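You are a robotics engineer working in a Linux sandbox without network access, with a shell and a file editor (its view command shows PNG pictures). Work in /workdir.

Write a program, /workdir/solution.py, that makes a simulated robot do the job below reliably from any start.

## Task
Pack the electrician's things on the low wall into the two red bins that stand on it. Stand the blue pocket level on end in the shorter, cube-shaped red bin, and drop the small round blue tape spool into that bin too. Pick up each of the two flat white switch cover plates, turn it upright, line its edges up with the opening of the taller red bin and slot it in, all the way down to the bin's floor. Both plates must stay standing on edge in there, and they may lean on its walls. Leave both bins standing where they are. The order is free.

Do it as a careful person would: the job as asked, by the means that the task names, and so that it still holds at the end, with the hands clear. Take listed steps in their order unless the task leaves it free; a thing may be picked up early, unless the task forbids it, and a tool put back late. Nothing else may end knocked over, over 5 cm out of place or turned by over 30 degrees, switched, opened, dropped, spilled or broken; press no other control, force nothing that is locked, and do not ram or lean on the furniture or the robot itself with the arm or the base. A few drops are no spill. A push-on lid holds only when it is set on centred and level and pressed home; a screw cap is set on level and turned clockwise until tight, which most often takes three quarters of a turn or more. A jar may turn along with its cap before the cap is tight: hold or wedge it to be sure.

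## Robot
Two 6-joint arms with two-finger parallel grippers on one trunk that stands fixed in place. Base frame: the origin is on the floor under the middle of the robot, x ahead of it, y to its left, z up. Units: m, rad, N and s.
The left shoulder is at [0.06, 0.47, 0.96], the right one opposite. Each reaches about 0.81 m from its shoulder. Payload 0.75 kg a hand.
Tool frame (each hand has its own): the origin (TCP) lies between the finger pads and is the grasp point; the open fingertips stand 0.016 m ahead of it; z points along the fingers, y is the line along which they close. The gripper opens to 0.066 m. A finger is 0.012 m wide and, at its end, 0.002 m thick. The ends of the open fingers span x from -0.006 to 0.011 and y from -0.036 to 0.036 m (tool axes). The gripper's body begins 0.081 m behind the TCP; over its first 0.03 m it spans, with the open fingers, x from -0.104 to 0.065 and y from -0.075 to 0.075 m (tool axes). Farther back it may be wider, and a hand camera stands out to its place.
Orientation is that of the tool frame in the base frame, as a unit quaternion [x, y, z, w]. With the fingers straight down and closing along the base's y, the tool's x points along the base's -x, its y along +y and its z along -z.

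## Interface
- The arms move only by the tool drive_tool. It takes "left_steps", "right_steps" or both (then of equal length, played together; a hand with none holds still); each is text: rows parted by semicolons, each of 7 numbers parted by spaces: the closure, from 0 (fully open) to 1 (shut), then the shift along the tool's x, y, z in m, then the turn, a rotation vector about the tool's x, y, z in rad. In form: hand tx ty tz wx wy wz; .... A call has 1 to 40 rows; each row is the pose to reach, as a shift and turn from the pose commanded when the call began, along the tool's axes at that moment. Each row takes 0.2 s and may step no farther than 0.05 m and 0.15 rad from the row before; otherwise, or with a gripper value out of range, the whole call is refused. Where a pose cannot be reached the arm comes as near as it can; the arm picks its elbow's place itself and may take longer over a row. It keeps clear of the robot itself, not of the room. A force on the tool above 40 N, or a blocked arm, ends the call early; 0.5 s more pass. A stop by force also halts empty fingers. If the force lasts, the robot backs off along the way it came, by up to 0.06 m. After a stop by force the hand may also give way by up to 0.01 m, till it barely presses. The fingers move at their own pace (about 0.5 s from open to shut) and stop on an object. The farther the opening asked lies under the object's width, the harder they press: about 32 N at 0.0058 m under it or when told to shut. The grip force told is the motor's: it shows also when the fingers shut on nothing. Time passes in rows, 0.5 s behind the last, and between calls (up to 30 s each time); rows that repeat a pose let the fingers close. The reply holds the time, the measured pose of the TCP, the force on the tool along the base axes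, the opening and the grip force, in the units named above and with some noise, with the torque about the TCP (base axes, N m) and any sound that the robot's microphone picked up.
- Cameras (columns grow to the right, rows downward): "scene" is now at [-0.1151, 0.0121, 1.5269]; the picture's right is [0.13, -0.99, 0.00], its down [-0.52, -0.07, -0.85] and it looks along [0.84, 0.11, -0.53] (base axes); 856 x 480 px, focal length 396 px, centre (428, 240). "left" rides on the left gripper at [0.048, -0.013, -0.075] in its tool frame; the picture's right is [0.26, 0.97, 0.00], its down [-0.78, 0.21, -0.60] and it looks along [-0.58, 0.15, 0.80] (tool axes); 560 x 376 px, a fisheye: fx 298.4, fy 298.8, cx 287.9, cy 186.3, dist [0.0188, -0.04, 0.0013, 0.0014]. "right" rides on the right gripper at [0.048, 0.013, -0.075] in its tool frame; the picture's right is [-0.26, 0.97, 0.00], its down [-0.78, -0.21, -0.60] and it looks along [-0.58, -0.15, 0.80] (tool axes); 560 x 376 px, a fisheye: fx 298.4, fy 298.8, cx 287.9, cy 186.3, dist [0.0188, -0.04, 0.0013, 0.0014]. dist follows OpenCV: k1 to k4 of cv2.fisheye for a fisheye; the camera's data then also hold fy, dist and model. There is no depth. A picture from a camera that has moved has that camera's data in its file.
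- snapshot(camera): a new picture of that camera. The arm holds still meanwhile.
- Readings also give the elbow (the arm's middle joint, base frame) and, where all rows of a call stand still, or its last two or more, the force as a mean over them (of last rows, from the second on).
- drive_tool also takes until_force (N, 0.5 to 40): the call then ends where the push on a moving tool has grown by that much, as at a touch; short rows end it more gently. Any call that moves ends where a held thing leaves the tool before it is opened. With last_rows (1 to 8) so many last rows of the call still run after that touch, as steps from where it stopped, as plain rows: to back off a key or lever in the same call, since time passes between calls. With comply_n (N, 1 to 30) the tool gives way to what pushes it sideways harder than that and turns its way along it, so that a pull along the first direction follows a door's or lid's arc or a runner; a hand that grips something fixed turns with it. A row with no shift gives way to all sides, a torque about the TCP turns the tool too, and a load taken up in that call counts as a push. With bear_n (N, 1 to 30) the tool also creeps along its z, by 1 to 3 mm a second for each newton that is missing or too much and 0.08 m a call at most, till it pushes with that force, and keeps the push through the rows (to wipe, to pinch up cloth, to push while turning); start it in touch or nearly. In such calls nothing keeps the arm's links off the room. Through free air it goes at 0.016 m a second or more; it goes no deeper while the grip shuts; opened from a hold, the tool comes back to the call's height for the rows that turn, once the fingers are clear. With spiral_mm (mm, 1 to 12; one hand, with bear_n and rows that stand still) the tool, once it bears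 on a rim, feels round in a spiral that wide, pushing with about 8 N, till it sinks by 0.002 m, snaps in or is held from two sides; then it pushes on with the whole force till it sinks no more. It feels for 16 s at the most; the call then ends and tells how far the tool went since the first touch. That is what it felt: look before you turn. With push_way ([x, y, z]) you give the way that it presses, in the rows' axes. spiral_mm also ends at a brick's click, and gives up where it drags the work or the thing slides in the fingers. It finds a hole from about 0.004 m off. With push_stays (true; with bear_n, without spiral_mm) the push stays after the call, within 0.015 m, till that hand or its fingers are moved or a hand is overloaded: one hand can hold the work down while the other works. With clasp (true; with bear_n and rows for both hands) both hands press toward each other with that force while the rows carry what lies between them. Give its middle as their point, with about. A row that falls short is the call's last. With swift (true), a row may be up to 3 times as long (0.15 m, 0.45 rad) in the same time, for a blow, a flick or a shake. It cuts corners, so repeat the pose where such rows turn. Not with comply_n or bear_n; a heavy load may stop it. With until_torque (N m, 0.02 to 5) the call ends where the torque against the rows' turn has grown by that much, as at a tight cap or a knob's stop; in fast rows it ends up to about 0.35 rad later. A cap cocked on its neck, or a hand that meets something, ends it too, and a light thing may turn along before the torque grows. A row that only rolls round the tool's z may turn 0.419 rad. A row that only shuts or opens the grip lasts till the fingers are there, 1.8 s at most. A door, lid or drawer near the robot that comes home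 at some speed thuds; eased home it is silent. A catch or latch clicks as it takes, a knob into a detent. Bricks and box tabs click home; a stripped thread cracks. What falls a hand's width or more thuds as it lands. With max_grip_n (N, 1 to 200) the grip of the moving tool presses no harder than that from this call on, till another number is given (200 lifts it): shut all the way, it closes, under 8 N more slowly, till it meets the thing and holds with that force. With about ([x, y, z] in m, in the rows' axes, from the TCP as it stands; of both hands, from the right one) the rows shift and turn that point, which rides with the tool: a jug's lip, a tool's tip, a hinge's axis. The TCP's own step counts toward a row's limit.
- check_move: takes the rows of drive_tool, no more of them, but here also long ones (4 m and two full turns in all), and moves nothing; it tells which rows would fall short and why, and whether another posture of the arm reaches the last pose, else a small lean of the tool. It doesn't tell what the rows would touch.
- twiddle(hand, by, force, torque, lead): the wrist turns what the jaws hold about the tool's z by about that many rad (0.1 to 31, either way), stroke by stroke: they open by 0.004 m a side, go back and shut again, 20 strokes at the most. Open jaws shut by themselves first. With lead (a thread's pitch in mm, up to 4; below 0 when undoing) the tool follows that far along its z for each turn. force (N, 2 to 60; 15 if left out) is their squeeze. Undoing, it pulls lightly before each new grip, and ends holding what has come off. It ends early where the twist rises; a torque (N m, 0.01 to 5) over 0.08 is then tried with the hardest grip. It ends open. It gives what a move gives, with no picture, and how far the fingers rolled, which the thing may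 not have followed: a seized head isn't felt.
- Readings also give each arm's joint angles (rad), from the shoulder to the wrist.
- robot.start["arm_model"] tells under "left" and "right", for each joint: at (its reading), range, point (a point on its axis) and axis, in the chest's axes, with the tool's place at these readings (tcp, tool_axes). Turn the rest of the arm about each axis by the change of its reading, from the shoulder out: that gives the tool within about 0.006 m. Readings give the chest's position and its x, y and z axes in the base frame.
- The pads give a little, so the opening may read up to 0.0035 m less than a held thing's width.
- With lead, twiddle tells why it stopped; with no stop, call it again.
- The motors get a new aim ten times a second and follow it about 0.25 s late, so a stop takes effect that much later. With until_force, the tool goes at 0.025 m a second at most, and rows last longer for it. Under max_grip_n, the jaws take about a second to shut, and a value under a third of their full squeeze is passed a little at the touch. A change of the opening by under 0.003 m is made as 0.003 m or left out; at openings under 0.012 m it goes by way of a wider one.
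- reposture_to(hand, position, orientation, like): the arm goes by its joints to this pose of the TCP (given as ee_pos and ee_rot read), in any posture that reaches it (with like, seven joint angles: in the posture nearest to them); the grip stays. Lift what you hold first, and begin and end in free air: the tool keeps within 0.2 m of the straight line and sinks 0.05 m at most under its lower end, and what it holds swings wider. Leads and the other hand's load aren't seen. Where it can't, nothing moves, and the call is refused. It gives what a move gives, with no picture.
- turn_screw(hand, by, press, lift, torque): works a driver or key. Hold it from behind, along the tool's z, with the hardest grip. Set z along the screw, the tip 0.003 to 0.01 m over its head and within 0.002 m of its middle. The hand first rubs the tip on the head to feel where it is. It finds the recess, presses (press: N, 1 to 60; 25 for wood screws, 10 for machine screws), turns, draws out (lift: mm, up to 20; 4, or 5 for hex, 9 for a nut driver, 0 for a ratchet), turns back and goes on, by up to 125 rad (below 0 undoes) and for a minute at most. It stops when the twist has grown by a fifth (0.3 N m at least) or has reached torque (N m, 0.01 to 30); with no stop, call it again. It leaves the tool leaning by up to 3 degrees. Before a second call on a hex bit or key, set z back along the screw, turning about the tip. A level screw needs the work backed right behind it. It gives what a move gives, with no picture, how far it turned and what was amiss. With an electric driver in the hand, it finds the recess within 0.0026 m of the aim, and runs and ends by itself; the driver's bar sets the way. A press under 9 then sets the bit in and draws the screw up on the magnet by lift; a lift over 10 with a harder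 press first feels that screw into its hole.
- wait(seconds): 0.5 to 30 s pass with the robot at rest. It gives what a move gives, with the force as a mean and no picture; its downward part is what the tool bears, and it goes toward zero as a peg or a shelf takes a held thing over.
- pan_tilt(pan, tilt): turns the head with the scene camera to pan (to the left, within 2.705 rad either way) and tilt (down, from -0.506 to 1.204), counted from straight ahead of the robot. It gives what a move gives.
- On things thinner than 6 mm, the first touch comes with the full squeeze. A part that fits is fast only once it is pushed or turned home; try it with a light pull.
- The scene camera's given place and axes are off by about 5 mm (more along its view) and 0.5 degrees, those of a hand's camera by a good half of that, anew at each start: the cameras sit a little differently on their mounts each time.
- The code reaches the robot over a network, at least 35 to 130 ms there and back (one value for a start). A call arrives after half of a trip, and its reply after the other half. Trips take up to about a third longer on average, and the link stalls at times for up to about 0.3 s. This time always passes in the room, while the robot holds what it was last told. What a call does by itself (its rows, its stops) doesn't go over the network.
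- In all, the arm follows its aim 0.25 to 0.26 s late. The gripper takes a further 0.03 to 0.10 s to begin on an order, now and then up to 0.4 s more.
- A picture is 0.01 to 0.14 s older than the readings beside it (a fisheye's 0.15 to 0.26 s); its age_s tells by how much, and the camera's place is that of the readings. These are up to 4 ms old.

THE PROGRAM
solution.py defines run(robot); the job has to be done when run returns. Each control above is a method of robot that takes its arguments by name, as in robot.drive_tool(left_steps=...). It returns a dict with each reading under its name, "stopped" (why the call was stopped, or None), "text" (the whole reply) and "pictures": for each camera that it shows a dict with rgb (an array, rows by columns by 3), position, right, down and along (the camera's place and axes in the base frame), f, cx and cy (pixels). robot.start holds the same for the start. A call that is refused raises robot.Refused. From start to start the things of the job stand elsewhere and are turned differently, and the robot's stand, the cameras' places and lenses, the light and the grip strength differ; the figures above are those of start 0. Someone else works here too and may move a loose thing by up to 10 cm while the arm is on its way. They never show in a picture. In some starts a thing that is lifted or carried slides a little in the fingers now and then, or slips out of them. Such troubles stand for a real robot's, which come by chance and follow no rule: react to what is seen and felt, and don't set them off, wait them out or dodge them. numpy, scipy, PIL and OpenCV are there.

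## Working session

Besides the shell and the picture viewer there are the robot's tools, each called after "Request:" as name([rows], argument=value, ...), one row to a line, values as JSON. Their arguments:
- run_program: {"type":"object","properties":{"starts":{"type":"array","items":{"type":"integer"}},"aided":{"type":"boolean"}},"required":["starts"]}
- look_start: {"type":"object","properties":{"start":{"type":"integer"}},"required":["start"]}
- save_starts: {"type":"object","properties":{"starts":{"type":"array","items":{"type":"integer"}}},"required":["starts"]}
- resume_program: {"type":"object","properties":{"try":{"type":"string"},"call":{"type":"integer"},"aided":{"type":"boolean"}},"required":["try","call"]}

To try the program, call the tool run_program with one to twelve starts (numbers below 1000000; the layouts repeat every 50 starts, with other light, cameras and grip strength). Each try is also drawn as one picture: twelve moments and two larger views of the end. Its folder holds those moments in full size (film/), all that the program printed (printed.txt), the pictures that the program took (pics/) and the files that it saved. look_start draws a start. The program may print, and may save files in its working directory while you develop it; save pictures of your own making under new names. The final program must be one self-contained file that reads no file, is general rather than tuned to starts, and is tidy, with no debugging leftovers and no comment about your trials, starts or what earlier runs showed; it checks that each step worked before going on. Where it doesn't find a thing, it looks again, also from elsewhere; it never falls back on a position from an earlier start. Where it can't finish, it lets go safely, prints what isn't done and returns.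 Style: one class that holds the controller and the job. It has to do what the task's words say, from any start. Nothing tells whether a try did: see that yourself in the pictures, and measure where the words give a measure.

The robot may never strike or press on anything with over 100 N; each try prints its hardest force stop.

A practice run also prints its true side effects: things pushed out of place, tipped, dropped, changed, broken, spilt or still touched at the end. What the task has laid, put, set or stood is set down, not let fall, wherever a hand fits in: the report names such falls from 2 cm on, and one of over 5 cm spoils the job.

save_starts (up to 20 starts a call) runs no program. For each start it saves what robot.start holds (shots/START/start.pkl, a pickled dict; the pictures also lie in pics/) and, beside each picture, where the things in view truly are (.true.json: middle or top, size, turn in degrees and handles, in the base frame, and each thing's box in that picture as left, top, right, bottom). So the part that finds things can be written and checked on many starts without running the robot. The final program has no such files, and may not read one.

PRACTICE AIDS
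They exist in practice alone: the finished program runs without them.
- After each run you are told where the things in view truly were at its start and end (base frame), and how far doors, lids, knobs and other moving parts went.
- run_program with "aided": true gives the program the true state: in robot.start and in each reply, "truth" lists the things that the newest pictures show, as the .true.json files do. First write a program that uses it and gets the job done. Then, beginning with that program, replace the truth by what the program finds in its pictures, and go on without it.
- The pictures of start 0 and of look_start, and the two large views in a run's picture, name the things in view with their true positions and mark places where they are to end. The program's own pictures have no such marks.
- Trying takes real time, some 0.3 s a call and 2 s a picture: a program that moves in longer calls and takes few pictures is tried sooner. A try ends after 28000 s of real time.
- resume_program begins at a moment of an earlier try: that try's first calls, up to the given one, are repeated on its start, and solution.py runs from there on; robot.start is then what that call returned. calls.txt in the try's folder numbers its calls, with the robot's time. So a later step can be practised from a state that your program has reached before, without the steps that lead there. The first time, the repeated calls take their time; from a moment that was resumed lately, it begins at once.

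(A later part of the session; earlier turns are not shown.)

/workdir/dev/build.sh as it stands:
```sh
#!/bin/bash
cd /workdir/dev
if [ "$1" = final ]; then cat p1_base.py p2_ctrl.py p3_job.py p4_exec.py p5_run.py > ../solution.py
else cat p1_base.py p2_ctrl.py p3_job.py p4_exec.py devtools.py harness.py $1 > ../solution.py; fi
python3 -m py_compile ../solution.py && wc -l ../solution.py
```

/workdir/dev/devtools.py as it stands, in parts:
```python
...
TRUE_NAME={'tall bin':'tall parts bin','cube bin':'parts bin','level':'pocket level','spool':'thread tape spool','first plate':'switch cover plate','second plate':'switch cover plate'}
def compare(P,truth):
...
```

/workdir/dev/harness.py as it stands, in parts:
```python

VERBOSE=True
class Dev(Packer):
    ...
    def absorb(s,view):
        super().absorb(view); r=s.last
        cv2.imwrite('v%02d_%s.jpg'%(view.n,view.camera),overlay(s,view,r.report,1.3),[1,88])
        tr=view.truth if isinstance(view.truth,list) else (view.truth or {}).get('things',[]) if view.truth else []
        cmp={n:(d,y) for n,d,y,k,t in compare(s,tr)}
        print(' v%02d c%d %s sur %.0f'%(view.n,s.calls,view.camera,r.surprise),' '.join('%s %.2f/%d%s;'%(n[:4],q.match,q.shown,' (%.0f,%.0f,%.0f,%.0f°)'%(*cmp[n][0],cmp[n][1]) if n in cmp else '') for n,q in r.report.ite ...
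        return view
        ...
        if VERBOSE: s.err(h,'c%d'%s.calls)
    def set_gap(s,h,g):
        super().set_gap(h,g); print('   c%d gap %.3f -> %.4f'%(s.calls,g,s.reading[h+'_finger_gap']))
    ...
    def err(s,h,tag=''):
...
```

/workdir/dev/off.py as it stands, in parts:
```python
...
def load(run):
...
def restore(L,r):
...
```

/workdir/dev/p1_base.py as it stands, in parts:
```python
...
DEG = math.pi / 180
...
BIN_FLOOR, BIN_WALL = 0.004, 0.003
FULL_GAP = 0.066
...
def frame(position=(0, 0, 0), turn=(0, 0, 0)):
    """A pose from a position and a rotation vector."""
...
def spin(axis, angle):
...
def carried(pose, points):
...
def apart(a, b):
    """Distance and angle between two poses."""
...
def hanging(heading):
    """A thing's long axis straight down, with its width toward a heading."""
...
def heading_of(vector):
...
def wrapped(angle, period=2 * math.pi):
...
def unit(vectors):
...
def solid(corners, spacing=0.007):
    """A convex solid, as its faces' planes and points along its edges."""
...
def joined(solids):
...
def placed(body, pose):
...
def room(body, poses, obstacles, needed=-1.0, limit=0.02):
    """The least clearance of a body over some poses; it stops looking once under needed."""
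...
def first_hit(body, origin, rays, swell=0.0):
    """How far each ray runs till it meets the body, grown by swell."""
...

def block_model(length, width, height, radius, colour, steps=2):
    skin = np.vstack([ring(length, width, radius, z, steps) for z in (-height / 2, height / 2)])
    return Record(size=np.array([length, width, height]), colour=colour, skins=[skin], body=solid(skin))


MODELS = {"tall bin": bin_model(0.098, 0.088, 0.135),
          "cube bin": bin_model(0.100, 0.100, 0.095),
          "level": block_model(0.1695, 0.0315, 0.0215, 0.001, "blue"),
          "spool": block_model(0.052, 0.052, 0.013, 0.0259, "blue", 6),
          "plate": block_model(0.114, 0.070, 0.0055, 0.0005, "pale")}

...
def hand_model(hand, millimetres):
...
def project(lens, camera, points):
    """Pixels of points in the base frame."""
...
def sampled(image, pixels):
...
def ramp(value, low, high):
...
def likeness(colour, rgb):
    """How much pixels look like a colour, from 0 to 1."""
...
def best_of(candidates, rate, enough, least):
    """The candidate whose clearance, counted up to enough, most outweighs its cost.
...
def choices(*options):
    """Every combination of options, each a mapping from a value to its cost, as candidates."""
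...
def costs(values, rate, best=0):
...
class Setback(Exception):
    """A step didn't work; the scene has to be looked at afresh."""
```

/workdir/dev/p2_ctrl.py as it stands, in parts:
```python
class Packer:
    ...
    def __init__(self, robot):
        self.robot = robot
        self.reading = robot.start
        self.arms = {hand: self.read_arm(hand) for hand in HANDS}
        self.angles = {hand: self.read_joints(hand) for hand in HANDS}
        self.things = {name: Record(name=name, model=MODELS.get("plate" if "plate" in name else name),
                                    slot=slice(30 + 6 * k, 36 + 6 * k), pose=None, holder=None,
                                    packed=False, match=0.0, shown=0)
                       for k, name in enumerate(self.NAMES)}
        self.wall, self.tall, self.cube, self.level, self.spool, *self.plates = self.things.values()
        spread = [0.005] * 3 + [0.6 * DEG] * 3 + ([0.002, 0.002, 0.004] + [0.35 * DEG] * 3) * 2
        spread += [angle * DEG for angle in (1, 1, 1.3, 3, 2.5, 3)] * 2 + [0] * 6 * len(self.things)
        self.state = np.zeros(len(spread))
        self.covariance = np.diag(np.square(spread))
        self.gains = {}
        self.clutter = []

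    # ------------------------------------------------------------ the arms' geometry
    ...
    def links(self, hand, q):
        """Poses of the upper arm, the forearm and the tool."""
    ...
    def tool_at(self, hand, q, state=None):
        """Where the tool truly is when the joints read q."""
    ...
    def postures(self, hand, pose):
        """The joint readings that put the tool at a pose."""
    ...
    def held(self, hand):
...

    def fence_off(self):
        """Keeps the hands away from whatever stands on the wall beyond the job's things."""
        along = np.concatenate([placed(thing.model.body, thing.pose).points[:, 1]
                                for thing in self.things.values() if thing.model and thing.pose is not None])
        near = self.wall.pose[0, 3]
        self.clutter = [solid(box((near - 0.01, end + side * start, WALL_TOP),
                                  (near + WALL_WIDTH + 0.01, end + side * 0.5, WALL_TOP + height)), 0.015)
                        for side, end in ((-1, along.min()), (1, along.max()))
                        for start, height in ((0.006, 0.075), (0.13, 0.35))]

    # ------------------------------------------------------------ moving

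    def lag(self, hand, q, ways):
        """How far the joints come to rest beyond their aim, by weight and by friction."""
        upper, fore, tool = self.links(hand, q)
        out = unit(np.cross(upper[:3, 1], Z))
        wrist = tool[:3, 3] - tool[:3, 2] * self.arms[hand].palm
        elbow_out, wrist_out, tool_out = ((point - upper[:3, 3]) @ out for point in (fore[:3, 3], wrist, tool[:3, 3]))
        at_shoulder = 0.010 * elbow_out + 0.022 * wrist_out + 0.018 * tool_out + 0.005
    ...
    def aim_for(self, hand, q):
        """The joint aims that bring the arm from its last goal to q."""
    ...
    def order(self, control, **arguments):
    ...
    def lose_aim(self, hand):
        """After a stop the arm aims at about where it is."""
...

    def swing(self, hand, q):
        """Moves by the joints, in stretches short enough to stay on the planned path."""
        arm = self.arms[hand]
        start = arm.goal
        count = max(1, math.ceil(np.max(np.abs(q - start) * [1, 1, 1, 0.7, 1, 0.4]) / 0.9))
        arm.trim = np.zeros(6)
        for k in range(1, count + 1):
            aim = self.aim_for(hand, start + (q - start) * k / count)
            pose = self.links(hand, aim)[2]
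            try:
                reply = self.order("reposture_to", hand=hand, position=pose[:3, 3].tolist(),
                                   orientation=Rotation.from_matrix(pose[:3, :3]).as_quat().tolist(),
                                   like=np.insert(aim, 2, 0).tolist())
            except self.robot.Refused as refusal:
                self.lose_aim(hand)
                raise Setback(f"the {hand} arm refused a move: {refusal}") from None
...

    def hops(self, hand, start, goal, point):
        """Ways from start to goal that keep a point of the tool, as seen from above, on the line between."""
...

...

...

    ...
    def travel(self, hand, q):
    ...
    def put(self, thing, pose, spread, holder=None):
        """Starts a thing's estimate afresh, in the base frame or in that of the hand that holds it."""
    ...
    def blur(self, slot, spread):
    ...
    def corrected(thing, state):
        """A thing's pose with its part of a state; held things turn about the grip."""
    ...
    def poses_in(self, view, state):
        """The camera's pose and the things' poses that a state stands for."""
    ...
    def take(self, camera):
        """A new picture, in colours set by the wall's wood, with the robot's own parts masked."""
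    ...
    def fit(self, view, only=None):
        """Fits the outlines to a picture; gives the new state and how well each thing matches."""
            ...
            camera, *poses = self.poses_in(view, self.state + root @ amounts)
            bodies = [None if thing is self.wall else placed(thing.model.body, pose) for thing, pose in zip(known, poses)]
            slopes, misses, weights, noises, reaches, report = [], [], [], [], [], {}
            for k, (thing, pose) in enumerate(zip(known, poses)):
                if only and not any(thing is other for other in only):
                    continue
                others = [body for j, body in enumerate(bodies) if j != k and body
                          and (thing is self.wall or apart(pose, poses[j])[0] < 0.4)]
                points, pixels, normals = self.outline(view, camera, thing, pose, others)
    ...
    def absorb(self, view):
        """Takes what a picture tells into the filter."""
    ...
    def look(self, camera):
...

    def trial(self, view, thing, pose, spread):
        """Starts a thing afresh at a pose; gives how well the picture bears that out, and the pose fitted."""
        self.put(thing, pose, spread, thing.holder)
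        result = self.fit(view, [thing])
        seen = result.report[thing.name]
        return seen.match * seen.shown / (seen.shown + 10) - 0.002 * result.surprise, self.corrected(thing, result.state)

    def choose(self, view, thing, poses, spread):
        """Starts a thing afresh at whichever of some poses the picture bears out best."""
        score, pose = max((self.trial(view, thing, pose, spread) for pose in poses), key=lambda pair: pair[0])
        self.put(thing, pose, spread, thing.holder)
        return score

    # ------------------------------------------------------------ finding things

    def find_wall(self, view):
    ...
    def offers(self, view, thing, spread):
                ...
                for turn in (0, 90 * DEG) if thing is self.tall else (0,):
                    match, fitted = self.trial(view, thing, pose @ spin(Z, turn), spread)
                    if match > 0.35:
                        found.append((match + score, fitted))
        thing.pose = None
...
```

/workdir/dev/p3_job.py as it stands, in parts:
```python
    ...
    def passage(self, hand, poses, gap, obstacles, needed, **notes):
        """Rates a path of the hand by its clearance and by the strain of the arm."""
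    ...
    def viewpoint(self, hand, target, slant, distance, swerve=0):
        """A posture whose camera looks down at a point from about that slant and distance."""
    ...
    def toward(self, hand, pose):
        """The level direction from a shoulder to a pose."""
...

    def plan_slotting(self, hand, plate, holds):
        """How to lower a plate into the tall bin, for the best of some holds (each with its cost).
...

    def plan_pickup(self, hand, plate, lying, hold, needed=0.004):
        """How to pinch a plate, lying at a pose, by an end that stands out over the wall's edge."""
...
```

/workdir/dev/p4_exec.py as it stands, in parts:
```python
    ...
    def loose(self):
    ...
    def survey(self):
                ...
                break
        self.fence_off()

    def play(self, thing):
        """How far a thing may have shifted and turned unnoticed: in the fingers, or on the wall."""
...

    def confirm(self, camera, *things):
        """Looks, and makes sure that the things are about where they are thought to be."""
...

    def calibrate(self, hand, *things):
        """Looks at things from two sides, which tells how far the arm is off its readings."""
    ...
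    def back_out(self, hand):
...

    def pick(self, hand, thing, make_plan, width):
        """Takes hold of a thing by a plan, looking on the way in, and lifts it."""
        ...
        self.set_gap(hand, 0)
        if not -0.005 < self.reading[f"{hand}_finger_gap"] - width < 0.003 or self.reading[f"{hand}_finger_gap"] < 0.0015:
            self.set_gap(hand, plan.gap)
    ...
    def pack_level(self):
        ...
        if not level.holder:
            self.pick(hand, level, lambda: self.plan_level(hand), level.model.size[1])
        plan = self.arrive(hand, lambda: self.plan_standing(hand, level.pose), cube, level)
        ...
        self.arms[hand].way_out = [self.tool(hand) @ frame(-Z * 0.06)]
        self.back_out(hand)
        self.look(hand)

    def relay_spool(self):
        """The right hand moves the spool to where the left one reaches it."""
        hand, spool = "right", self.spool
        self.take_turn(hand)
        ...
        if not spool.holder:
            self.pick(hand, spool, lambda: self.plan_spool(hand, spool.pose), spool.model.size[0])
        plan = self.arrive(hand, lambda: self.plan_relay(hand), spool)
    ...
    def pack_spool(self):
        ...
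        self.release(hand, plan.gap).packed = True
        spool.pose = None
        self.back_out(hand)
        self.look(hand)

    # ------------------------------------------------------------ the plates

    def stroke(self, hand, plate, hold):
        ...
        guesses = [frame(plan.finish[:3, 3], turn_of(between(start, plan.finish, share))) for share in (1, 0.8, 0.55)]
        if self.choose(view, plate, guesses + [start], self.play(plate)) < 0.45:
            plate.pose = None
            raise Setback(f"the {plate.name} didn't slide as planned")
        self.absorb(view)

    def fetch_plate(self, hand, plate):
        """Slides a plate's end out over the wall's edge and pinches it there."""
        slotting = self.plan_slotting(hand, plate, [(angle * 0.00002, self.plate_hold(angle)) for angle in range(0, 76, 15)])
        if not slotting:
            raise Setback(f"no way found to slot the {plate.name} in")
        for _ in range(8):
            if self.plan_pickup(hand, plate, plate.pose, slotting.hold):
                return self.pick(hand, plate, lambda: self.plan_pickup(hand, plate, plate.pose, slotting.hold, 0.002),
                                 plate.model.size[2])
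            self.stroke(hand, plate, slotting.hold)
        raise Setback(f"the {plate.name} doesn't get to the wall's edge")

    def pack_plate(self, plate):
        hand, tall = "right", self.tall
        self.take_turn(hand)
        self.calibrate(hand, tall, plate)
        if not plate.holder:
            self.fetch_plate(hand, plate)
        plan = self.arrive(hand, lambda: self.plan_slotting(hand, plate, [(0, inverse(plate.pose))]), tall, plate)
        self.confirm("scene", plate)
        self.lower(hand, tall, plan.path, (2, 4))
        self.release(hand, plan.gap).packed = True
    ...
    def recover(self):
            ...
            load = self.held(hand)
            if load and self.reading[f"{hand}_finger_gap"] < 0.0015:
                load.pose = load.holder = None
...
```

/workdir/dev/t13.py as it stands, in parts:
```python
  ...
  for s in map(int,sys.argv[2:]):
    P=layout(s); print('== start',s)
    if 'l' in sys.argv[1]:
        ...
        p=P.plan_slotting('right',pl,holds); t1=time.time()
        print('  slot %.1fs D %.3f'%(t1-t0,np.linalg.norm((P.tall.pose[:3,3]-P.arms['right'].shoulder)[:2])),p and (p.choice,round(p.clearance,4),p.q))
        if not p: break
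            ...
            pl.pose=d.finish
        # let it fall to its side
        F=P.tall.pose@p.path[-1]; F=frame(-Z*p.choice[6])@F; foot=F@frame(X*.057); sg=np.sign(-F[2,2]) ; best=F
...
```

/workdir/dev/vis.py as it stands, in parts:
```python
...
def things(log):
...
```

View /tmp/a.png

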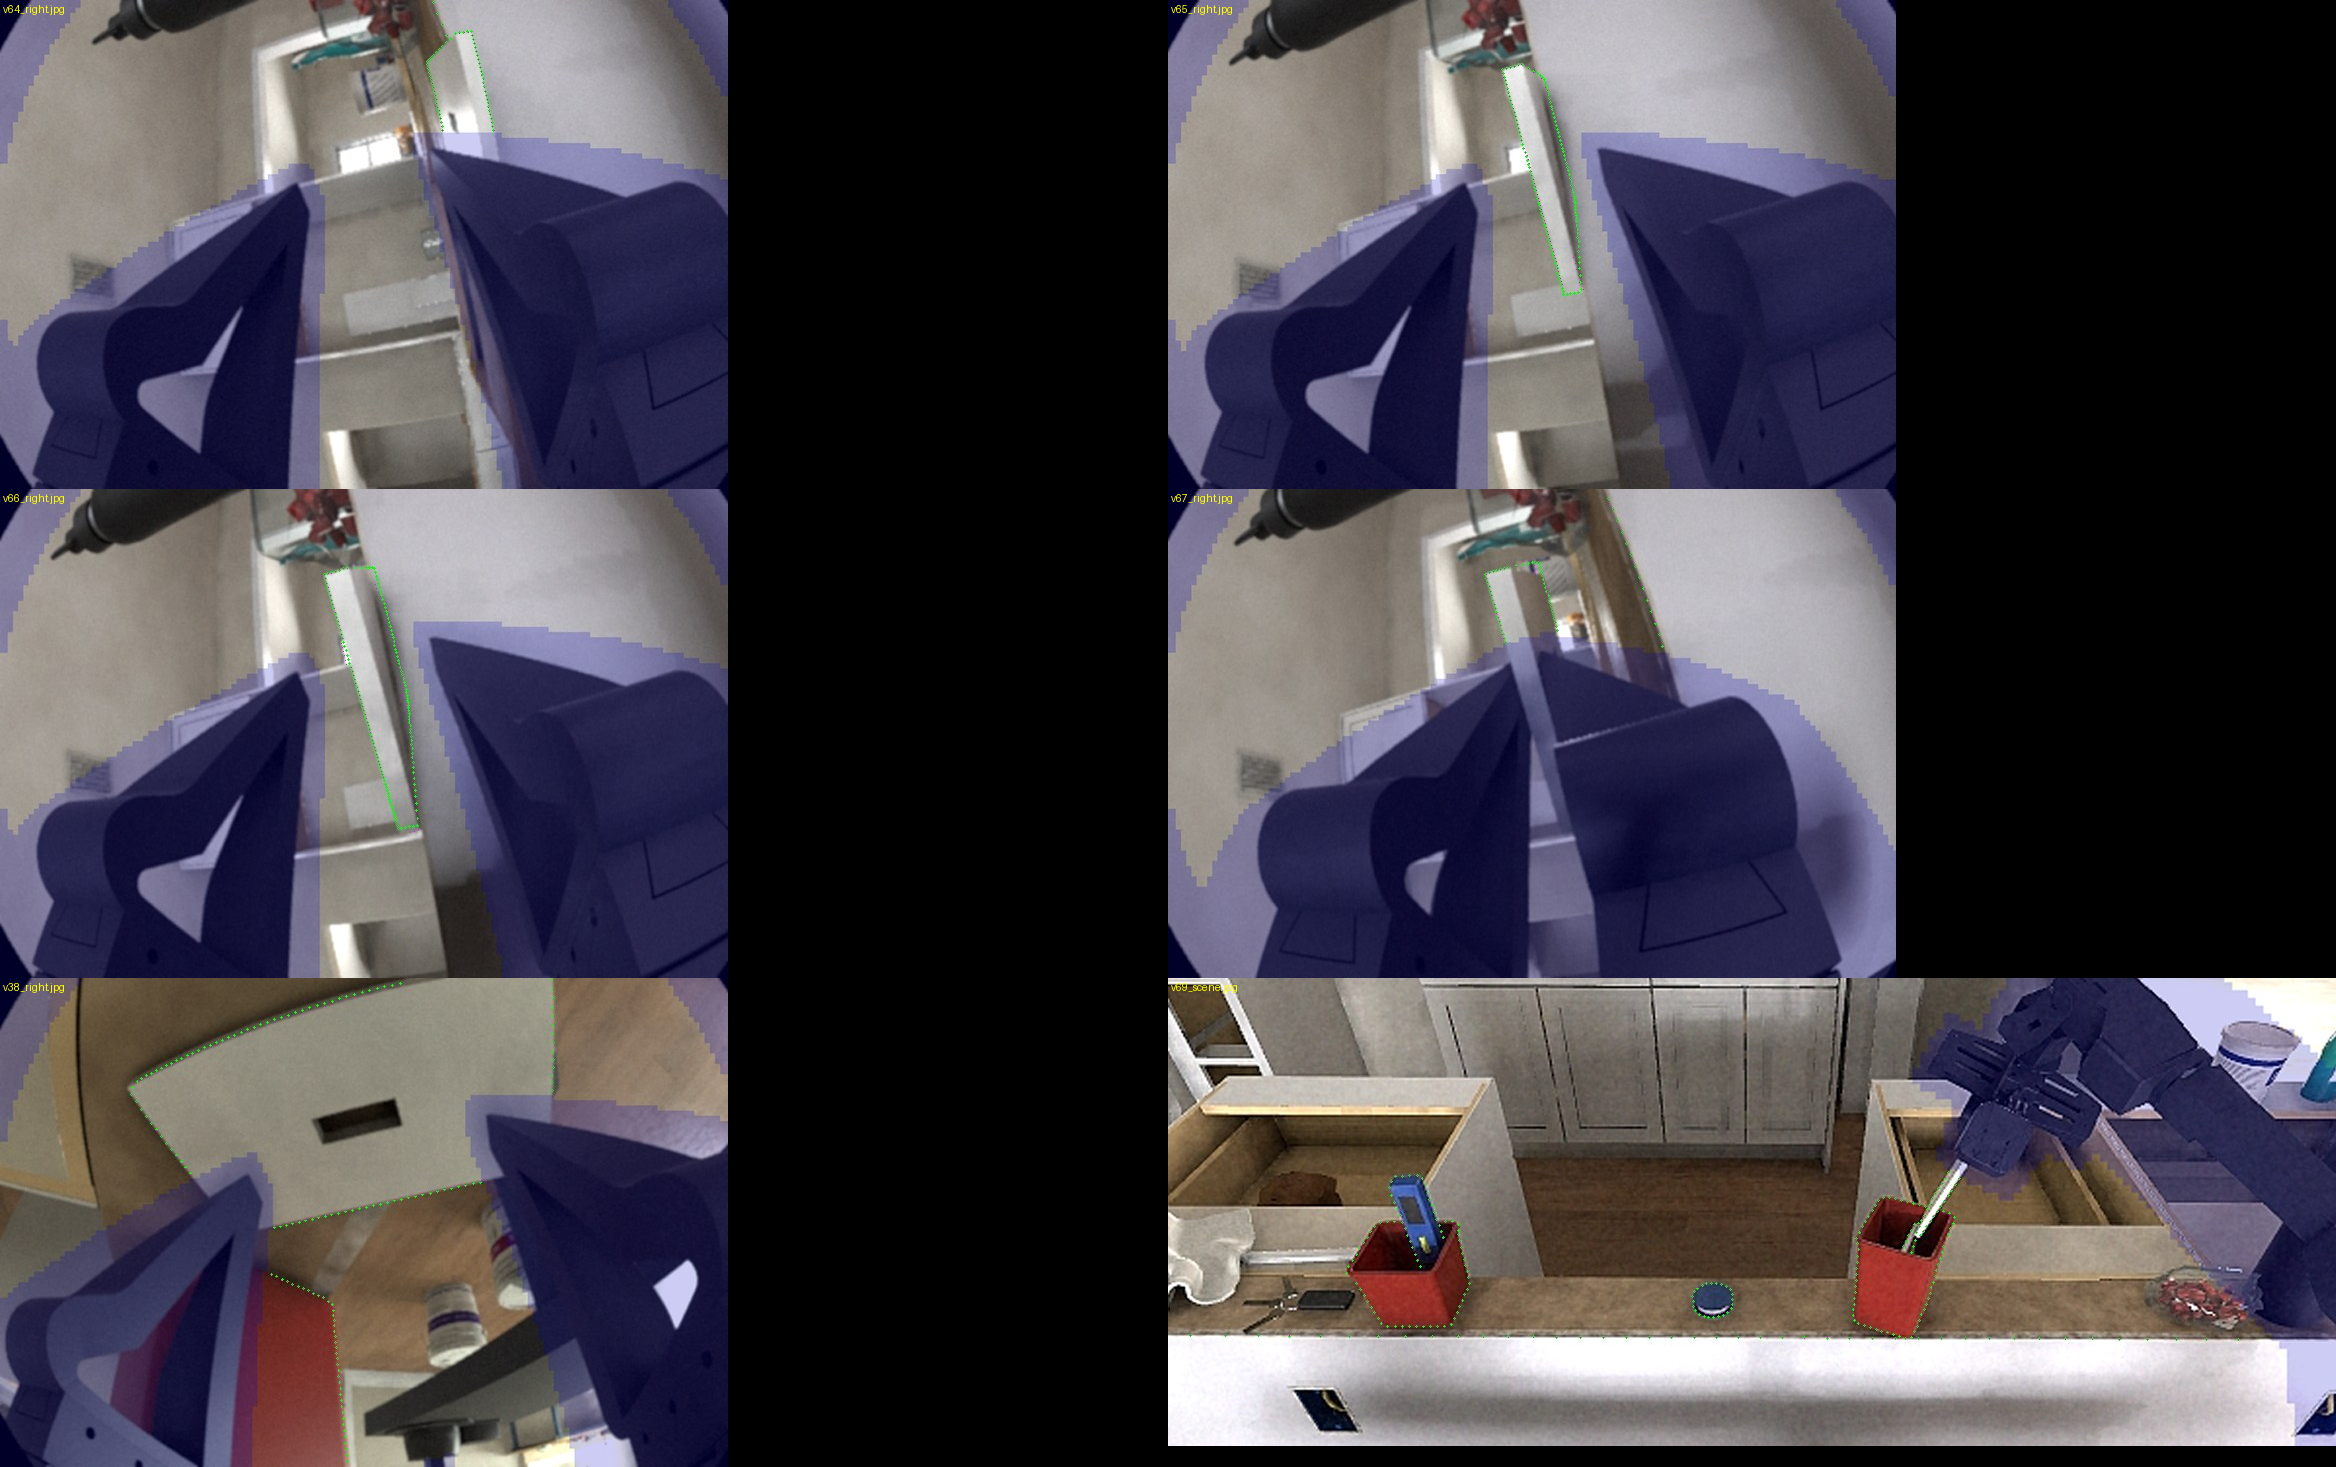

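```bash
cd /workdir/dev
python3 - <<'E'
s=open('p2_ctrl.py').read()
old=s[s.index("    def swing(self, hand, q):"):s.index("    def hops(self")]
new='''    def swing(self, hand, q, stride=0.9):
        """Moves by the joints, in stretches short enough to stay on the planned path."""
        arm = self.arms[hand]
        start = arm.goal
        count = max(1, math.ceil(np.max(np.abs(q - start) * [1, 1, 1, 0.7, 1, 0.4]) / stride))
        arm.trim = np.zeros(6)
        for k in range(1, count + 1):
            reached, stop = arm.goal, start + (q - start) * k / count
            aim = self.aim_for(hand, stop)
            pose = self.links(hand, aim)[2]
            try:
                reply = self.order("reposture_to", hand=hand, position=pose[:3, 3].tolist(),
                                   orientation=Rotation.from_matrix(pose[:3, :3]).as_quat().tolist(),
                                   like=np.insert(aim, 2, 0).tolist())
            except self.robot.Refused as refusal:
                arm.goal = reached
                if stride < 0.15:
                    raise Setback(f"the {hand} arm refused a move: {refusal}") from None
                self.swing(hand, stop, stride / 2.5)
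                continue
            arm.aim = pose
            if reply["stopped"]:
                self.lose_aim(hand)
                raise Setback(f"the {hand} arm was stopped: {reply['stopped']}")

'''
s=s.replace(old,new)
s=s.replace('''            bodies = [None if thing is self.wall else placed(thing.model.body, pose) for thing, pose in zip(known, poses)]
''','''            bodies = [thing.model and placed(thing.model.body, pose) for thing, pose in zip(known, poses)]
            if camera[2, 3] < WALL_TOP + 0.01:
                bodies[0] = placed(WALL, poses[0])
''')
s=s.replace("and (thing is self.wall or apart(pose, poses[j])[0] < 0.4)]","and (j * k == 0 or apart(pose, poses[j])[0] < 0.4)]")
old=s[s.index("    def trial(self"):s.index("    # ------------------------------------------------------------ finding things")]
new='''    def trial(self, view, thing, pose, spread):
        """Starts a thing afresh at a pose; tells how well the picture bears that out, and the pose fitted."""
        self.put(thing, pose, spread, thing.holder)
        result = self.fit(view, [thing])
        seen = result.report[thing.name]
        return Record(score=seen.match * seen.shown / (seen.shown + 10) - 0.002 * result.surprise,
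                      match=seen.match * (seen.shown > 8), pose=self.corrected(thing, result.state))

    def choose(self, view, thing, poses, spread):
        """Starts a thing afresh at whichever of some poses the picture bears out best; gives the match."""
        best = max((self.trial(view, thing, pose, spread) for pose in poses), key=lambda trial: trial.score)
        self.put(thing, best.pose, spread, thing.holder)
        return best.match

'''
s=s.replace(old,new)
s=s.replace('''                    match, fitted = self.trial(view, thing, pose @ spin(Z, turn), spread)
                    if match > 0.35:
                        found.append((match + score, fitted))''','''                    trial = self.trial(view, thing, pose @ spin(Z, turn), spread)
                    if trial.score > 0.35:
                        found.append((trial.score + score, trial.pose))''')
old=s[s.index("    def fence_off(self):"):s.index("    # ------------------------------------------------------------ moving")]
new='''    def fence_off(self):
        """Keeps the hands away from whatever stands on the wall beyond the job's things."""
        for thing in self.things.values():
            if thing.model and thing.pose is not None and not thing.holder:
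                along = placed(thing.model.body, thing.pose).points[:, 1]
                self.span = min(self.span[0], along.min()), max(self.span[1], along.max())
        near = self.wall.pose[0, 3]
        self.clutter = [solid(box((near - 0.01, end + side * start, WALL_TOP),
                                  (near + WALL_WIDTH + 0.01, end + side * 0.5, WALL_TOP + height)), 0.015)
                        for side, end in zip((-1, 1), self.span) for start, height in ((0.006, 0.075), (0.13, 0.35))]

'''
s=s.replace(old,new)
s=s.replace("        self.clutter = []\n","        self.span, self.clutter = (0.0, 0.0), []\n")
s=s.replace("packed=False, match=0.0, shown=0)","packed=False, match=0.0, shown=0, least=0.68)")
open('p2_ctrl.py','w').write(s)

s=open('p3_job.py').read()
old=s[s.index("    def plan_slotting(self"):s.index("    def plan_pickup(self")]
new='''    def slotted(self, turn, aside, lean, height=0.0):
        """A plate on edge in the tall bin, in the bin's frame: turned, set aside, leaning and raised."""
        foot = frame(Z * (BIN_FLOOR - self.tall.model.size[2] / 2), Z * turn) @ frame(Y * aside, -X * lean)
        return foot @ frame(Z * (height + MODELS["plate"].size[0] / 2)) @ hanging(0)

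    def resting_lean(self, turn, aside, side, obstacles):
        """The lean at which a plate that topples to one side comes to rest."""
        leans = side * np.arange(0, 46, 2) * DEG
        return next((lean for lean in leans if room(MODELS["plate"].body, [self.tall.pose @ self.slotted(turn, aside, lean, 0.006)],
                                                    obstacles) < 0.001), leans[-1])

    def plan_slotting(self, hand, plate, holds):
        """How to lower a plate into the tall bin, for the best of some holds (each with its cost).

        The plate is let go leaning to one side, so that it comes to rest on that wall and leaves
        room for the other. On the way in it may lean toward the robot, as far as the reach needs.
        """
        tall, length = self.tall, plate.model.size[0]
        depth = tall.model.size[2] - BIN_FLOOR
        back = tall.pose[:3, :3].T @ np.cross(self.toward(hand, tall.pose), Z)
        obstacles, walls = self.obstacles(plate), placed(tall.model.body, tall.pose)
        others = [placed(other.model.body, other.pose) for other in self.plates if other.packed]
        resting_lean = lru_cache(maxsize=None)(partial(self.resting_lean, obstacles=None))

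        def tipped(stand, height, tip):
            pose = frame(Z * 0.035 * math.sin(tip)) @ self.slotted(*stand, height)
            pivot = carried(pose, X * (length - np.clip(depth - height, 0, length)) / 2)
            return frame(pivot, back * tip) @ frame(-pivot) @ pose

        def plate_room(poses, needed):
            poses = [tall.pose @ pose for pose in poses]
            return min([room(plate.model.body, poses, walls, needed)]
                       + [room(plate.model.body, poses, other, needed - 0.003) + 0.003 for other in others])

        def way_in(hold, stand, drop, tip, needed):
            heights = [depth + 0.014, *np.linspace(depth - 0.012, drop, 5)]
            path = [tipped(stand, height, tip * DEG * min(1.0, (height - drop) / (depth - drop)) ** 1.7) for height in heights]
            plan = self.passage(hand, [tall.pose @ pose @ hold for pose in path], 0.013, obstacles, needed,
                                path=path, hold=hold, stand=stand, choice=(np.round(stand, 3), drop, tip))
            if plan:
                plan.clearance = min(plan.clearance, plate_room(path[:-1], needed))
                plan.cost += tip * 0.00003
            return plan

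        @lru_cache(maxsize=None)
        def foot_room(stand):
            return plate_room([self.slotted(*stand, 0.009)], -1)

        def rate(choice, needed):
            (turn, aside, side), k, lean, drop = choice
            hold, plans = holds[k][1], []
            stands = [(turn, aside - side * step, side * lean * DEG) for step in ((0,) if others else (0.009, 0))]
            for stand in stands:
                last = tall.pose @ self.slotted(*stand, drop) @ hold
                space = foot_room(stand) > needed and self.postures(hand, last) and room(hand_model(hand, 13), [last], obstacles)
                if not space or space <= needed:
                    return None
            for stand in stands:
                plans.append(best_of([(tip * 0.00003, tip) for tip in (0, 8, 16, 24, 32)],
                                     partial(way_in, hold, stand, drop), 0.005, needed))
                if not plans[-1]:
                    return None
            plans[-1].clearance = min([plan.clearance for plan in plans] + [foot_room(stand) for stand in stands])
            return plans[-1]

        places = {}
        for end, skew, side in itertools.product((0, 180), (0, -12, 12, -24, 24, -36, 36, -48, 48), (-1, 1)):
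            for aside in np.arange(-0.021, 0.013, 0.003) if others else np.arange(-0.012, 0.013, 0.006):
                place = ((end + skew) * DEG, side * aside, side)
                if foot_room((*place[:2], side * 8 * DEG)) > 0.0015:
                    rest = abs(self.resting_lean(*place, joined([walls] + others))) / DEG
                    places[place] = 0.00003 * abs(skew) + 0.0000015 * skew ** 2 + 0.000012 * max(0, rest - 12) ** 2
        return best_of(choices(places, {k: cost for k, (cost, _) in enumerate(holds)}, costs((8, 12), 0.00002, 12),
                               {0.001: 0, 0.006: 0.0004, 0.011: 0.001, 0.016: 0.0022, 0.025: 0.006, 0.038: 0.011}),
                       rate, 0.005, 0.0015)

'''.replace("        resting_lean = lru_cache(maxsize=None)(partial(self.resting_lean, obstacles=None))\n","")
s=s.replace(old,new)
open('p3_job.py','w').write(s)

s=open('t13.py').read()
old=s[s.index("        # let it fall to its side"):]
new='''        turn,aside,lean=p.stand; pl.pose=None
        rest=P.resting_lean(turn,aside,np.sign(lean),P.obstacles()); print('      rest %.0f hold %.0f'%(rest/DEG,heading_of(p.hold[:3,2])/DEG))
        pl.pose=P.tall.pose@P.slotted(turn,aside,rest); pl.packed=True
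'''
s=s.replace(old,new)
s=s.replace("p and (p.choice,round(p.clearance,4),p.q))","p and 'skew %.0f aside %.0f lean %.0f drop %.0f tip %d cl %.1f'%(wrapped(p.stand[0],math.pi)/DEG,p.stand[1]*1e3*np.sign(p.stand[2]),p.stand[2]/DEG,p.choice[1]*1e3,p.choice[2],p.clearance*1e3),end='')")
s=s.replace("print('== start',s)","print('== start',s,'rel yaw %.0f'%(wrapped(heading_of(P.tall.pose[:3,0])-heading_of(P.toward('right',P.tall.pose)),math.pi)/DEG))")
open('t13.py','w').write(s)
E
(python3 t13.py p $(seq 0 14) > /tmp/o1 2>&1 & python3 t13.py p $(seq 15 29) > /tmp/o2 2>&1; wait); cat /tmp/o1 /tmp/o2 | paste - - - | sed 's/== start//; s/slot//g; s/  */ /g'
```

```text
 0 rel yaw 72	 2.2s D 0.609 skew 0 aside -12 lean 8 drop 1 tip 16 cl 2.3 rest 24 hold 30	 1.1s D 0.609 skew 0 aside -18 lean 8 drop 1 tip 16 cl 5.3 rest 16 hold 30
 1 rel yaw 85	 3.2s D 0.586 skew 0 aside -12 lean -12 drop 16 tip 8 cl 4.6 rest -24 hold 0	 0.6s D 0.586 skew 0 aside -18 lean 12 drop 6 tip 8 cl 4.9 rest 16 hold 0
 2 rel yaw -55	 1.5s D 0.579 skew 0 aside -12 lean -8 drop 6 tip 8 cl 6.5 rest -24 hold 15	 0.7s D 0.579 skew 0 aside -18 lean -8 drop 1 tip 16 cl 5.5 rest -16 hold 15
 3 rel yaw -15	 1.3s D 0.624 skew -12 aside -6 lean -8 drop 6 tip 8 cl 3.5 rest -18 hold 30	 0.5s D 0.624 skew -12 aside -12 lean -8 drop 6 tip 8 cl 4.5 rest -12 hold 30
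 4 rel yaw 67	 1.7s D 0.555 skew 0 aside -12 lean -8 drop 1 tip 16 cl 6.5 rest -24 hold 0	 0.6s D 0.555 skew 0 aside -18 lean -8 drop 1 tip 16 cl 5.5 rest -16 hold 0
 5 rel yaw 82	 1.8s D 0.618 skew -24 aside 0 lean 8 drop 25 tip 8 cl 3.4 rest 14 hold 30	 1.1s D 0.618 skew -24 aside -12 lean 8 drop 16 tip 16 cl 3.3 rest 18 hold 30
 6 rel yaw -33	 1.9s D 0.607 skew -12 aside -6 lean -8 drop 6 tip 8 cl 3.5 rest -18 hold 30	 0.5s D 0.607 skew 0 aside -21 lean -8 drop 1 tip 8 cl 5.3 rest -20 hold 30
 7 rel yaw 67	 2.4s D 0.576 skew 0 aside -12 lean 8 drop 6 tip 8 cl 6.5 rest 24 hold 15	 0.6s D 0.576 skew 0 aside -18 lean -12 drop 6 tip 8 cl 4.9 rest -16 hold 0
 8 rel yaw -58	 1.5s D 0.642 skew 0 aside -12 lean -8 drop 16 tip 8 cl 2.4 rest -24 hold 45	 0.8s D 0.642 skew 12 aside -21 lean -8 drop 11 tip 8 cl 2.4 rest -0 hold 45
 9 rel yaw -51	 1.7s D 0.607 skew -12 aside -6 lean -8 drop 6 tip 8 cl 3.5 rest -18 hold 30	 0.5s D 0.607 skew 0 aside -21 lean -8 drop 1 tip 8 cl 5.3 rest -20 hold 30
 10 rel yaw 55	 1.6s D 0.608 skew 0 aside -12 lean 8 drop 11 tip 8 cl 4.6 rest 24 hold 30	 0.5s D 0.608 skew 0 aside -18 lean 8 drop 1 tip 8 cl 5.3 rest 16 hold 30
 11 rel yaw 40	 1.5s D 0.656 skew 0 aside -12 lean 8 drop 16 tip 8 cl 2.4 rest 24 hold 45	 0.8s D 0.656 skew 0 aside -18 lean 8 drop 16 tip 8 cl 3.6 rest 16 hold 45
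 12 rel yaw 85	 1.2s D 0.648 skew -24 aside 0 lean 8 drop 38 tip 8 cl 5.3 rest 14 hold 45	 0.8s D 0.648 skew -36 aside -15 lean 8 drop 25 tip 8 cl 2.7 rest 16 hold 45
 13 rel yaw -52	 1.3s D 0.596 skew 0 aside -12 lean -8 drop 6 tip 16 cl 6.5 rest -24 hold 15	 0.4s D 0.596 skew 0 aside -18 lean -8 drop 1 tip 8 cl 5.3 rest -16 hold 30
 14 rel yaw 82	 1.2s D 0.657 skew -24 aside -6 lean 12 drop 38 tip 8 cl 2.6 rest 16 hold 45	 0.6s D 0.657 skew -24 aside -9 lean 8 drop 25 tip 16 cl 1.6 rest 0 hold 45
 15 rel yaw 57	 1.8s D 0.629 skew 0 aside -12 lean 8 drop 11 tip 16 cl 4.6 rest 24 hold 30	 0.8s D 0.629 skew 0 aside -18 lean 8 drop 1 tip 16 cl 5.3 rest 16 hold 30
 16 rel yaw -15	 2.1s D 0.614 skew -12 aside -6 lean -8 drop 6 tip 8 cl 3.5 rest -18 hold 30	 0.9s D 0.614 skew -12 aside -12 lean -8 drop 6 tip 8 cl 4.5 rest -12 hold 30
 17 rel yaw -29	 1.5s D 0.596 skew 0 aside -12 lean -8 drop 6 tip 16 cl 6.5 rest -24 hold 15	 0.3s D 0.596 skew 0 aside -18 lean -8 drop 1 tip 16 cl 5.5 rest -16 hold 15
 18 rel yaw -48	 1.3s D 0.618 skew 0 aside -12 lean -8 drop 11 tip 8 cl 4.6 rest -24 hold 30	 0.3s D 0.618 skew 0 aside -18 lean -8 drop 1 tip 8 cl 5.3 rest -16 hold 30
 19 rel yaw -55	 1.6s D 0.583 skew 0 aside -12 lean -8 drop 6 tip 8 cl 6.5 rest -24 hold 15	 0.8s D 0.583 skew 0 aside -18 lean -8 drop 1 tip 16 cl 5.5 rest -16 hold 15
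 20 rel yaw 66	 1.7s D 0.623 skew -12 aside -12 lean 8 drop 11 tip 16 cl 1.5 rest 22 hold 30	 0.7s D 0.623 skew -12 aside -18 lean 8 drop 6 tip 16 cl 3.2 rest 14 hold 30
 21 rel yaw 13	 2.3s D 0.583 skew 12 aside -6 lean 8 drop 6 tip 0 cl 3.5 rest 18 hold 30	 0.7s D 0.583 skew 12 aside -12 lean 8 drop 1 tip 16 cl 4.5 rest 12 hold 15
 22 rel yaw 76	 2.2s D 0.605 skew -24 aside -6 lean 8 drop 11 tip 16 cl 2.4 rest 16 hold 15	 0.4s D 0.605 skew -12 aside -18 lean 8 drop 6 tip 16 cl 3.2 rest 4 hold 30
 23 rel yaw 49	 2.1s D 0.565 skew 0 aside -12 lean 8 drop 1 tip 16 cl 6.5 rest 24 hold 0	 0.6s D 0.565 skew 0 aside -18 lean 8 drop 1 tip 8 cl 5.5 rest 16 hold 15
 24 rel yaw 1	 3.9s D 0.579 skew 24 aside -6 lean 8 drop 6 tip 8 cl 2.9 rest 16 hold 15	 0.9s D 0.579 skew 24 aside -12 lean 8 drop 6 tip 8 cl 3.9 rest 10 hold 15
 25 rel yaw 7	 2.3s D 0.583 skew 12 aside -6 lean 8 drop 6 tip 0 cl 3.5 rest 18 hold 30	 0.9s D 0.583 skew 12 aside -12 lean 8 drop 6 tip 0 cl 4.5 rest 12 hold 30
 26 rel yaw -65	 1.5s D 0.645 skew 24 aside 0 lean -8 drop 25 tip 16 cl 3.4 rest -14 hold 30	 0.7s D 0.645 skew 12 aside -21 lean -8 drop 11 tip 8 cl 2.4 rest -18 hold 45
 27 rel yaw 10	 1.7s D 0.696 skew 0 aside -12 lean 8 drop 16 tip 16 cl 2.4 rest 24 hold 45	 0.9s D 0.696 skew 0 aside -18 lean 8 drop 16 tip 16 cl 3.6 rest 16 hold 45
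 28 rel yaw 57	 1.2s D 0.724 skew -36 aside -6 lean 8 drop 38 tip 8 cl 2.2 rest 14 hold 60	 0.7s D 0.724 skew -36 aside -12 lean 8 drop 38 tip 8 cl 2.8 rest 8 hold 60
 29 rel yaw -88	 1.2s D 0.680 skew 36 aside 0 lean -8 drop 38 tip 8 cl 1.7 rest -10 hold 60	 0.8s D 0.680 skew 48 aside -12 lean -8 drop 25 tip 16 cl 1.5 rest -0 hold 45
```

```bash
cd /workdir/dev; cat > t16.py <<'E'
exec(open('off.py').read())
L=load(sys.argv[1]); out=[]
for n in map(int,sys.argv[3:]):
    r=[r for r in L['views'] if r['n']==n][0]; P=restore(L,r); v=r['view']; P.angles=v.joints
    b=P.tall if sys.argv[2]=='t' else P.cube
    cam=P.poses_in(v,P.fit(v,[b]).state)[0]; h=b.model.size/2
    g=np.dstack(np.meshgrid(np.linspace(-1.15,1.15,200)*h[0],np.linspace(-1.15,1.15,200)*h[1],[h[2]])).reshape(-1,3)
    rgb=sampled(v.image,project(v.lens,cam,carried(b.pose,g)).reshape(200,200,2))
    f=lambda a:np.repeat(np.clip(a*255,0,255)[...,None],3,2)
    out.append(np.hstack([np.clip(rgb*2,0,255),f(rgb[...,1]/(rgb[...,0]+3)),f(rgb[...,1]/100),f(likeness('red',rgb)),f(likeness('blue',rgb))]))
cv2.imwrite('/tmp/a.png',np.vstack(out)[...,::-1])
E
python3 t16.py 012 t 51 73 50 72
```

```text
[ WARN:0@0.915] global loadsave.cpp:1063 imwrite_ Unsupported depth image for selected encoder is fallbacked to CV_8U.
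```

View /tmp/a.png

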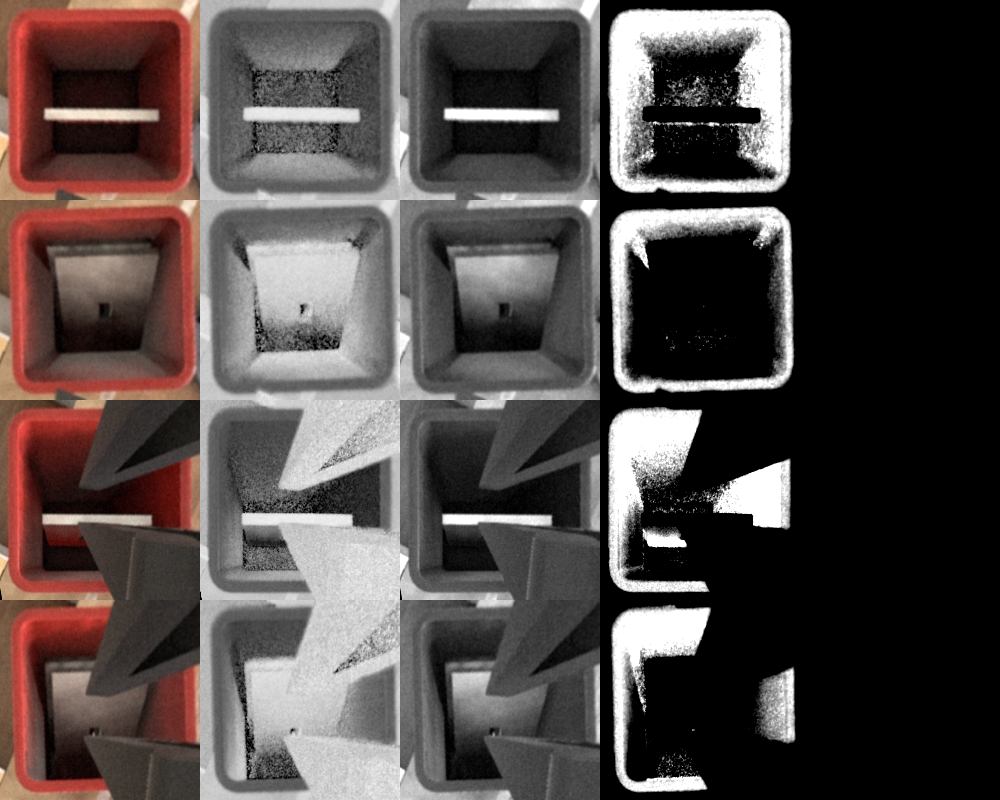

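```bash
cd /workdir/dev
python3 - <<'E'
s=open('p3_job.py').read()
s=s.replace("rest = abs(self.resting_lean(*place, joined([walls] + others))) / DEG","rest = abs(self.resting_lean(*place)) / DEG")
old=s[s.index("    def resting_lean(self"):s.index("    def plan_slotting(self")]
new='''    def resting_lean(self, turn, aside, side):
        """The lean at which a plate that topples to one side comes to rest on the bin's wall."""
        half, leans = MODELS["plate"].size / 2, side * np.arange(0, 45) * DEG
        top = np.outer((-1, 1), Y * half[1]) - X * half[0]
        opening = self.tall.model.size[:2] / 2 - BIN_WALL - half[2] - 0.001
        return next((lean for lean in leans if np.any(np.abs(carried(self.slotted(turn, aside, lean), top)[:, :2]) > opening)),
                    leans[-1])

'''
s=s.replace(old,new)
open('p3_job.py','w').write(s)
s=open('t13.py').read()
s=s.replace("np.sign(lean),P.obstacles())","np.sign(lean))")
open('t13.py','w').write(s)

s=open('p4_exec.py').read()
old=s[s.index("    def confirm(self"):s.index("    def calibrate(self")]
new='''    def reconsider(self, view, thing, match):
        """Starts a thing afresh if it fits the picture clearly better nearby; gives how well it fits."""
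        pose, covariance = thing.pose, self.covariance.copy()
        shifts = (0, -0.02, 0.02, -0.045, 0.045) if thing.model.size[0] > 0.11 else (0,)
        guesses = [pose @ frame(X * shift) for shift in shifts]
        if thing.holder:
            guesses += [spin(Y, angle * DEG) @ pose for angle in (-15, 15, -32, 32)]
        better = self.choose(view, thing, guesses, self.play(thing))
        if better < match + 0.1:
            thing.pose, self.covariance = pose, covariance
        return max(match, better)

    def confirm(self, camera, *things):
        """Looks, and makes sure that the things are about where they are thought to be."""
        view = self.take(camera)
        report = self.fit(view).report
        for thing in things:
            seen = report[thing.name]
            if thing.holder and not self.gripping(thing.holder):
                raise Setback(f"the {thing.name} has slipped out of the fingers")
            if seen.shown > 12 and seen.match < 0.85 and self.reconsider(view, thing, seen.match) < thing.least:
                if not thing.holder:
                    thing.missed_at, thing.pose = thing.pose, None
                    raise Setback(f"the {thing.name} isn't where it was")
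        self.absorb(view)

    def gripping(self, hand):
        return self.reading[f"{hand}_finger_gap"] > 0.002

    def peer(self, hand, vessel):
        """Looks into a bin from above; gives the eye, the rays through the opening and their colours."""
        self.set_gap(hand, FULL_GAP)
        self.travel(hand, self.viewpoint(hand, vessel.pose[:3, 3] + Z * 0.04, 0, 0.18))
        view = self.look(hand)
        camera, half = self.poses_in(view, self.state)[0], vessel.model.size / 2
        steps = np.linspace(-0.9, 0.9, 60)
        spots = carried(vessel.pose, np.array(list(itertools.product(steps, steps, [1]))) * half)
        pixels = project(view.lens, camera, spots)[None]
        free = sampled(view.free, pixels)[0] > 0.99
        return camera[:3, 3], unit(spots - camera[:3, 3])[free], sampled(cv2.blur(view.image, (3, 3)), pixels)[0][free]

'''
s=s.replace(old,new)
s=s.replace('''    def pick(self, hand, thing, make_plan, width):''','''    def pick(self, hand, thing, make_plan):''')
s=s.replace('''        if not -0.005 < self.reading[f"{hand}_finger_gap"] - width < 0.003 or self.reading[f"{hand}_finger_gap"] < 0.0015:''',
'''        if not thing.model.grips[0] < self.reading[f"{hand}_finger_gap"] < thing.model.grips[1]:''')
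s=s.replace(", level.model.size[1])",")").replace(", spool.model.size[0])",")").replace(''',
                                 plate.model.size[2])''',")")
s=s.replace('''        spool.pose = None
        self.back_out(hand)
        self.look(hand)
''','''        spool.pose = None
        self.back_out(hand)
        eye, rays, rgb = self.peer(hand, cube)
        beside = np.isinf(first_hit(placed(self.level.model.body, self.level.pose), eye, rays, 0.004))
        print("   SPOOL", np.mean(beside * likeness("blue", rgb)), beside.mean(), len(rays))
''')
s=s.replace('''        self.back_out(hand)
        self.look(hand)
        self.set_gap(hand, FULL_GAP)
        self.travel(hand, self.viewpoint(hand, tall.pose[:3, 3] + Z * 0.04, 0, 0.17))
        self.look(hand)
''','''        plate.pose = None
        self.back_out(hand)
        self.find_slotted(hand, plate, *plan.stand[:2])

    def find_slotted(self, hand, plate, turn, aside):
        """Tells from a plate's upper part, which alone gets light in the bin, how it has come to rest."""
        eye, rays, rgb = self.peer(hand, self.tall)
        light = ramp(rgb[:, 1], 32, 55) * ramp(rgb[:, 1] / (rgb[:, 0] + 3), 0.55, 0.72)
        blocked = first_hit(self.obstacles(plate, wall=False), eye, rays)
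        for other in self.plates:
            if other.packed and other is not plate:
                light[np.isfinite(first_hit(placed(other.model.body, other.pose), eye, rays, 0.002))] *= 0.5

        def score(pose):
            hit = first_hit(placed(plate.model.body, pose), eye, rays)
            shown = hit < blocked + 0.012
            upper = shown & (eye[2] + np.minimum(hit, 1) * rays[:, 2] > pose[2, 3] + 0.02)
            return light[upper].sum() / (upper.sum() + 20) - 3 * np.mean(light * ~shown)

        stands = [(foot, lean) for foot in aside + np.array([0, -0.004, 0.004, -0.01, 0.01])
                  for lean in (self.resting_lean(turn, foot, -1), 0, self.resting_lean(turn, foot, 1))]
        scores = [score(self.tall.pose @ self.slotted(turn, *stand)) - 5 * abs(stand[0] - aside) for stand in stands]
        print("   SLOTTED", np.round(scores, 2), np.round(stands[np.argmax(scores)], 3))
        self.put(plate, self.tall.pose @ self.slotted(turn, *stands[np.argmax(scores)]), [0] * 6)
''')
s=s.replace('''            if load and self.reading[f"{hand}_finger_gap"] < 0.0015:''','''            if load and not self.gripping(hand):''')
s=s.replace('''        self.fence_off()

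    def play(''','''        for thing in self.loose():
            if thing.pose is not None and thing.missed_at is not None and apart(thing.pose, thing.missed_at)[0] < 0.008:
                thing.least -= 0.15
            thing.missed_at = None
        self.fence_off()

    def play(''')
s=s.replace("if self.choose(view, plate, guesses + [start], self.play(plate)) < 0.45:","if self.choose(view, plate, guesses + [start], self.play(plate)) < 0.6:")
open('p4_exec.py','w').write(s)
s=open('p2_ctrl.py').read()
s=s.replace("least=0.68)","least=0.68, missed_at=None)")
s=s.replace('''                if only and not any(thing is other for other in only):''','''                if not any(thing is other for other in only) if only else thing.packed and thing is not self.level:''')
open('p2_ctrl.py','w').write(s)
s=open('p1_base.py').read()
s=s.replace('''def block_model(length, width, height, radius, colour, steps=2):
''','''def block_model(length, width, height, radius, colour, grips, steps=2):
    """A thing to pack; grips are the least and the most that the opening reads on it."""
''').replace("colour=colour, skins=[skin], body=solid(skin))","colour=colour, grips=grips, skins=[skin], body=solid(skin))")
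s=s.replace('0.001, "blue")','0.001, "blue", (0.026, 0.036))').replace('0.0259, "blue", 6)','0.0259, "blue", (0.032, 0.056), 6)').replace('0.0005, "pale")','0.0005, "pale", (0.002, 0.008))')
open('p1_base.py','w').write(s)
s=open('harness.py').read()
s=s.replace("VERBOSE=True","VERBOSE=False")
s=s.replace("    def set_gap(s,h,g):","""    def reconsider(s,v,t,m):
        p=t.pose; r=super().reconsider(v,t,m)
        if t.pose is not p: print('   RECONSIDER',t.name,'%.2f -> %.2f moved %.0f mm %.0f°'%(m,r,apart(p,t.pose)[0]*1e3,apart(p,t.pose)[1]/DEG))
        return r
    def route(s,h,a,b):
        r=super().route(h,a,b)
        if s.held(h): print('   ROUTE',[tuple(int(x) for x in carried(s.tool_at(h,q),s.held(h).pose[:3,3])*1e3) for q in [a]+r])
        return r
    def release(s,h,g):
        s.err(h,'release'); return super().release(h,g)
    def set_gap(s,h,g):""")
s=s.replace("""        cmp={n:(d,y) for n,d,y,k,t in compare(s,tr)}""","""        cmp={n:(d,y) for n,d,y,k,t in compare(s,tr)}
        if any(p.packed and p.pose is None for p in s.plates) or s.spool.packed and s.spool.pose is None and view.camera=='left': print('   TRUTH',[(k['name'][:12],k['centre'],k.get('yaw')) for k in tr if 'centre' in k and k['name'] in TRUE_NAME.values()])""")
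open('harness.py','w').write(s)
E
./build.sh x4.py
```

```text
1680 ../solution.py
```

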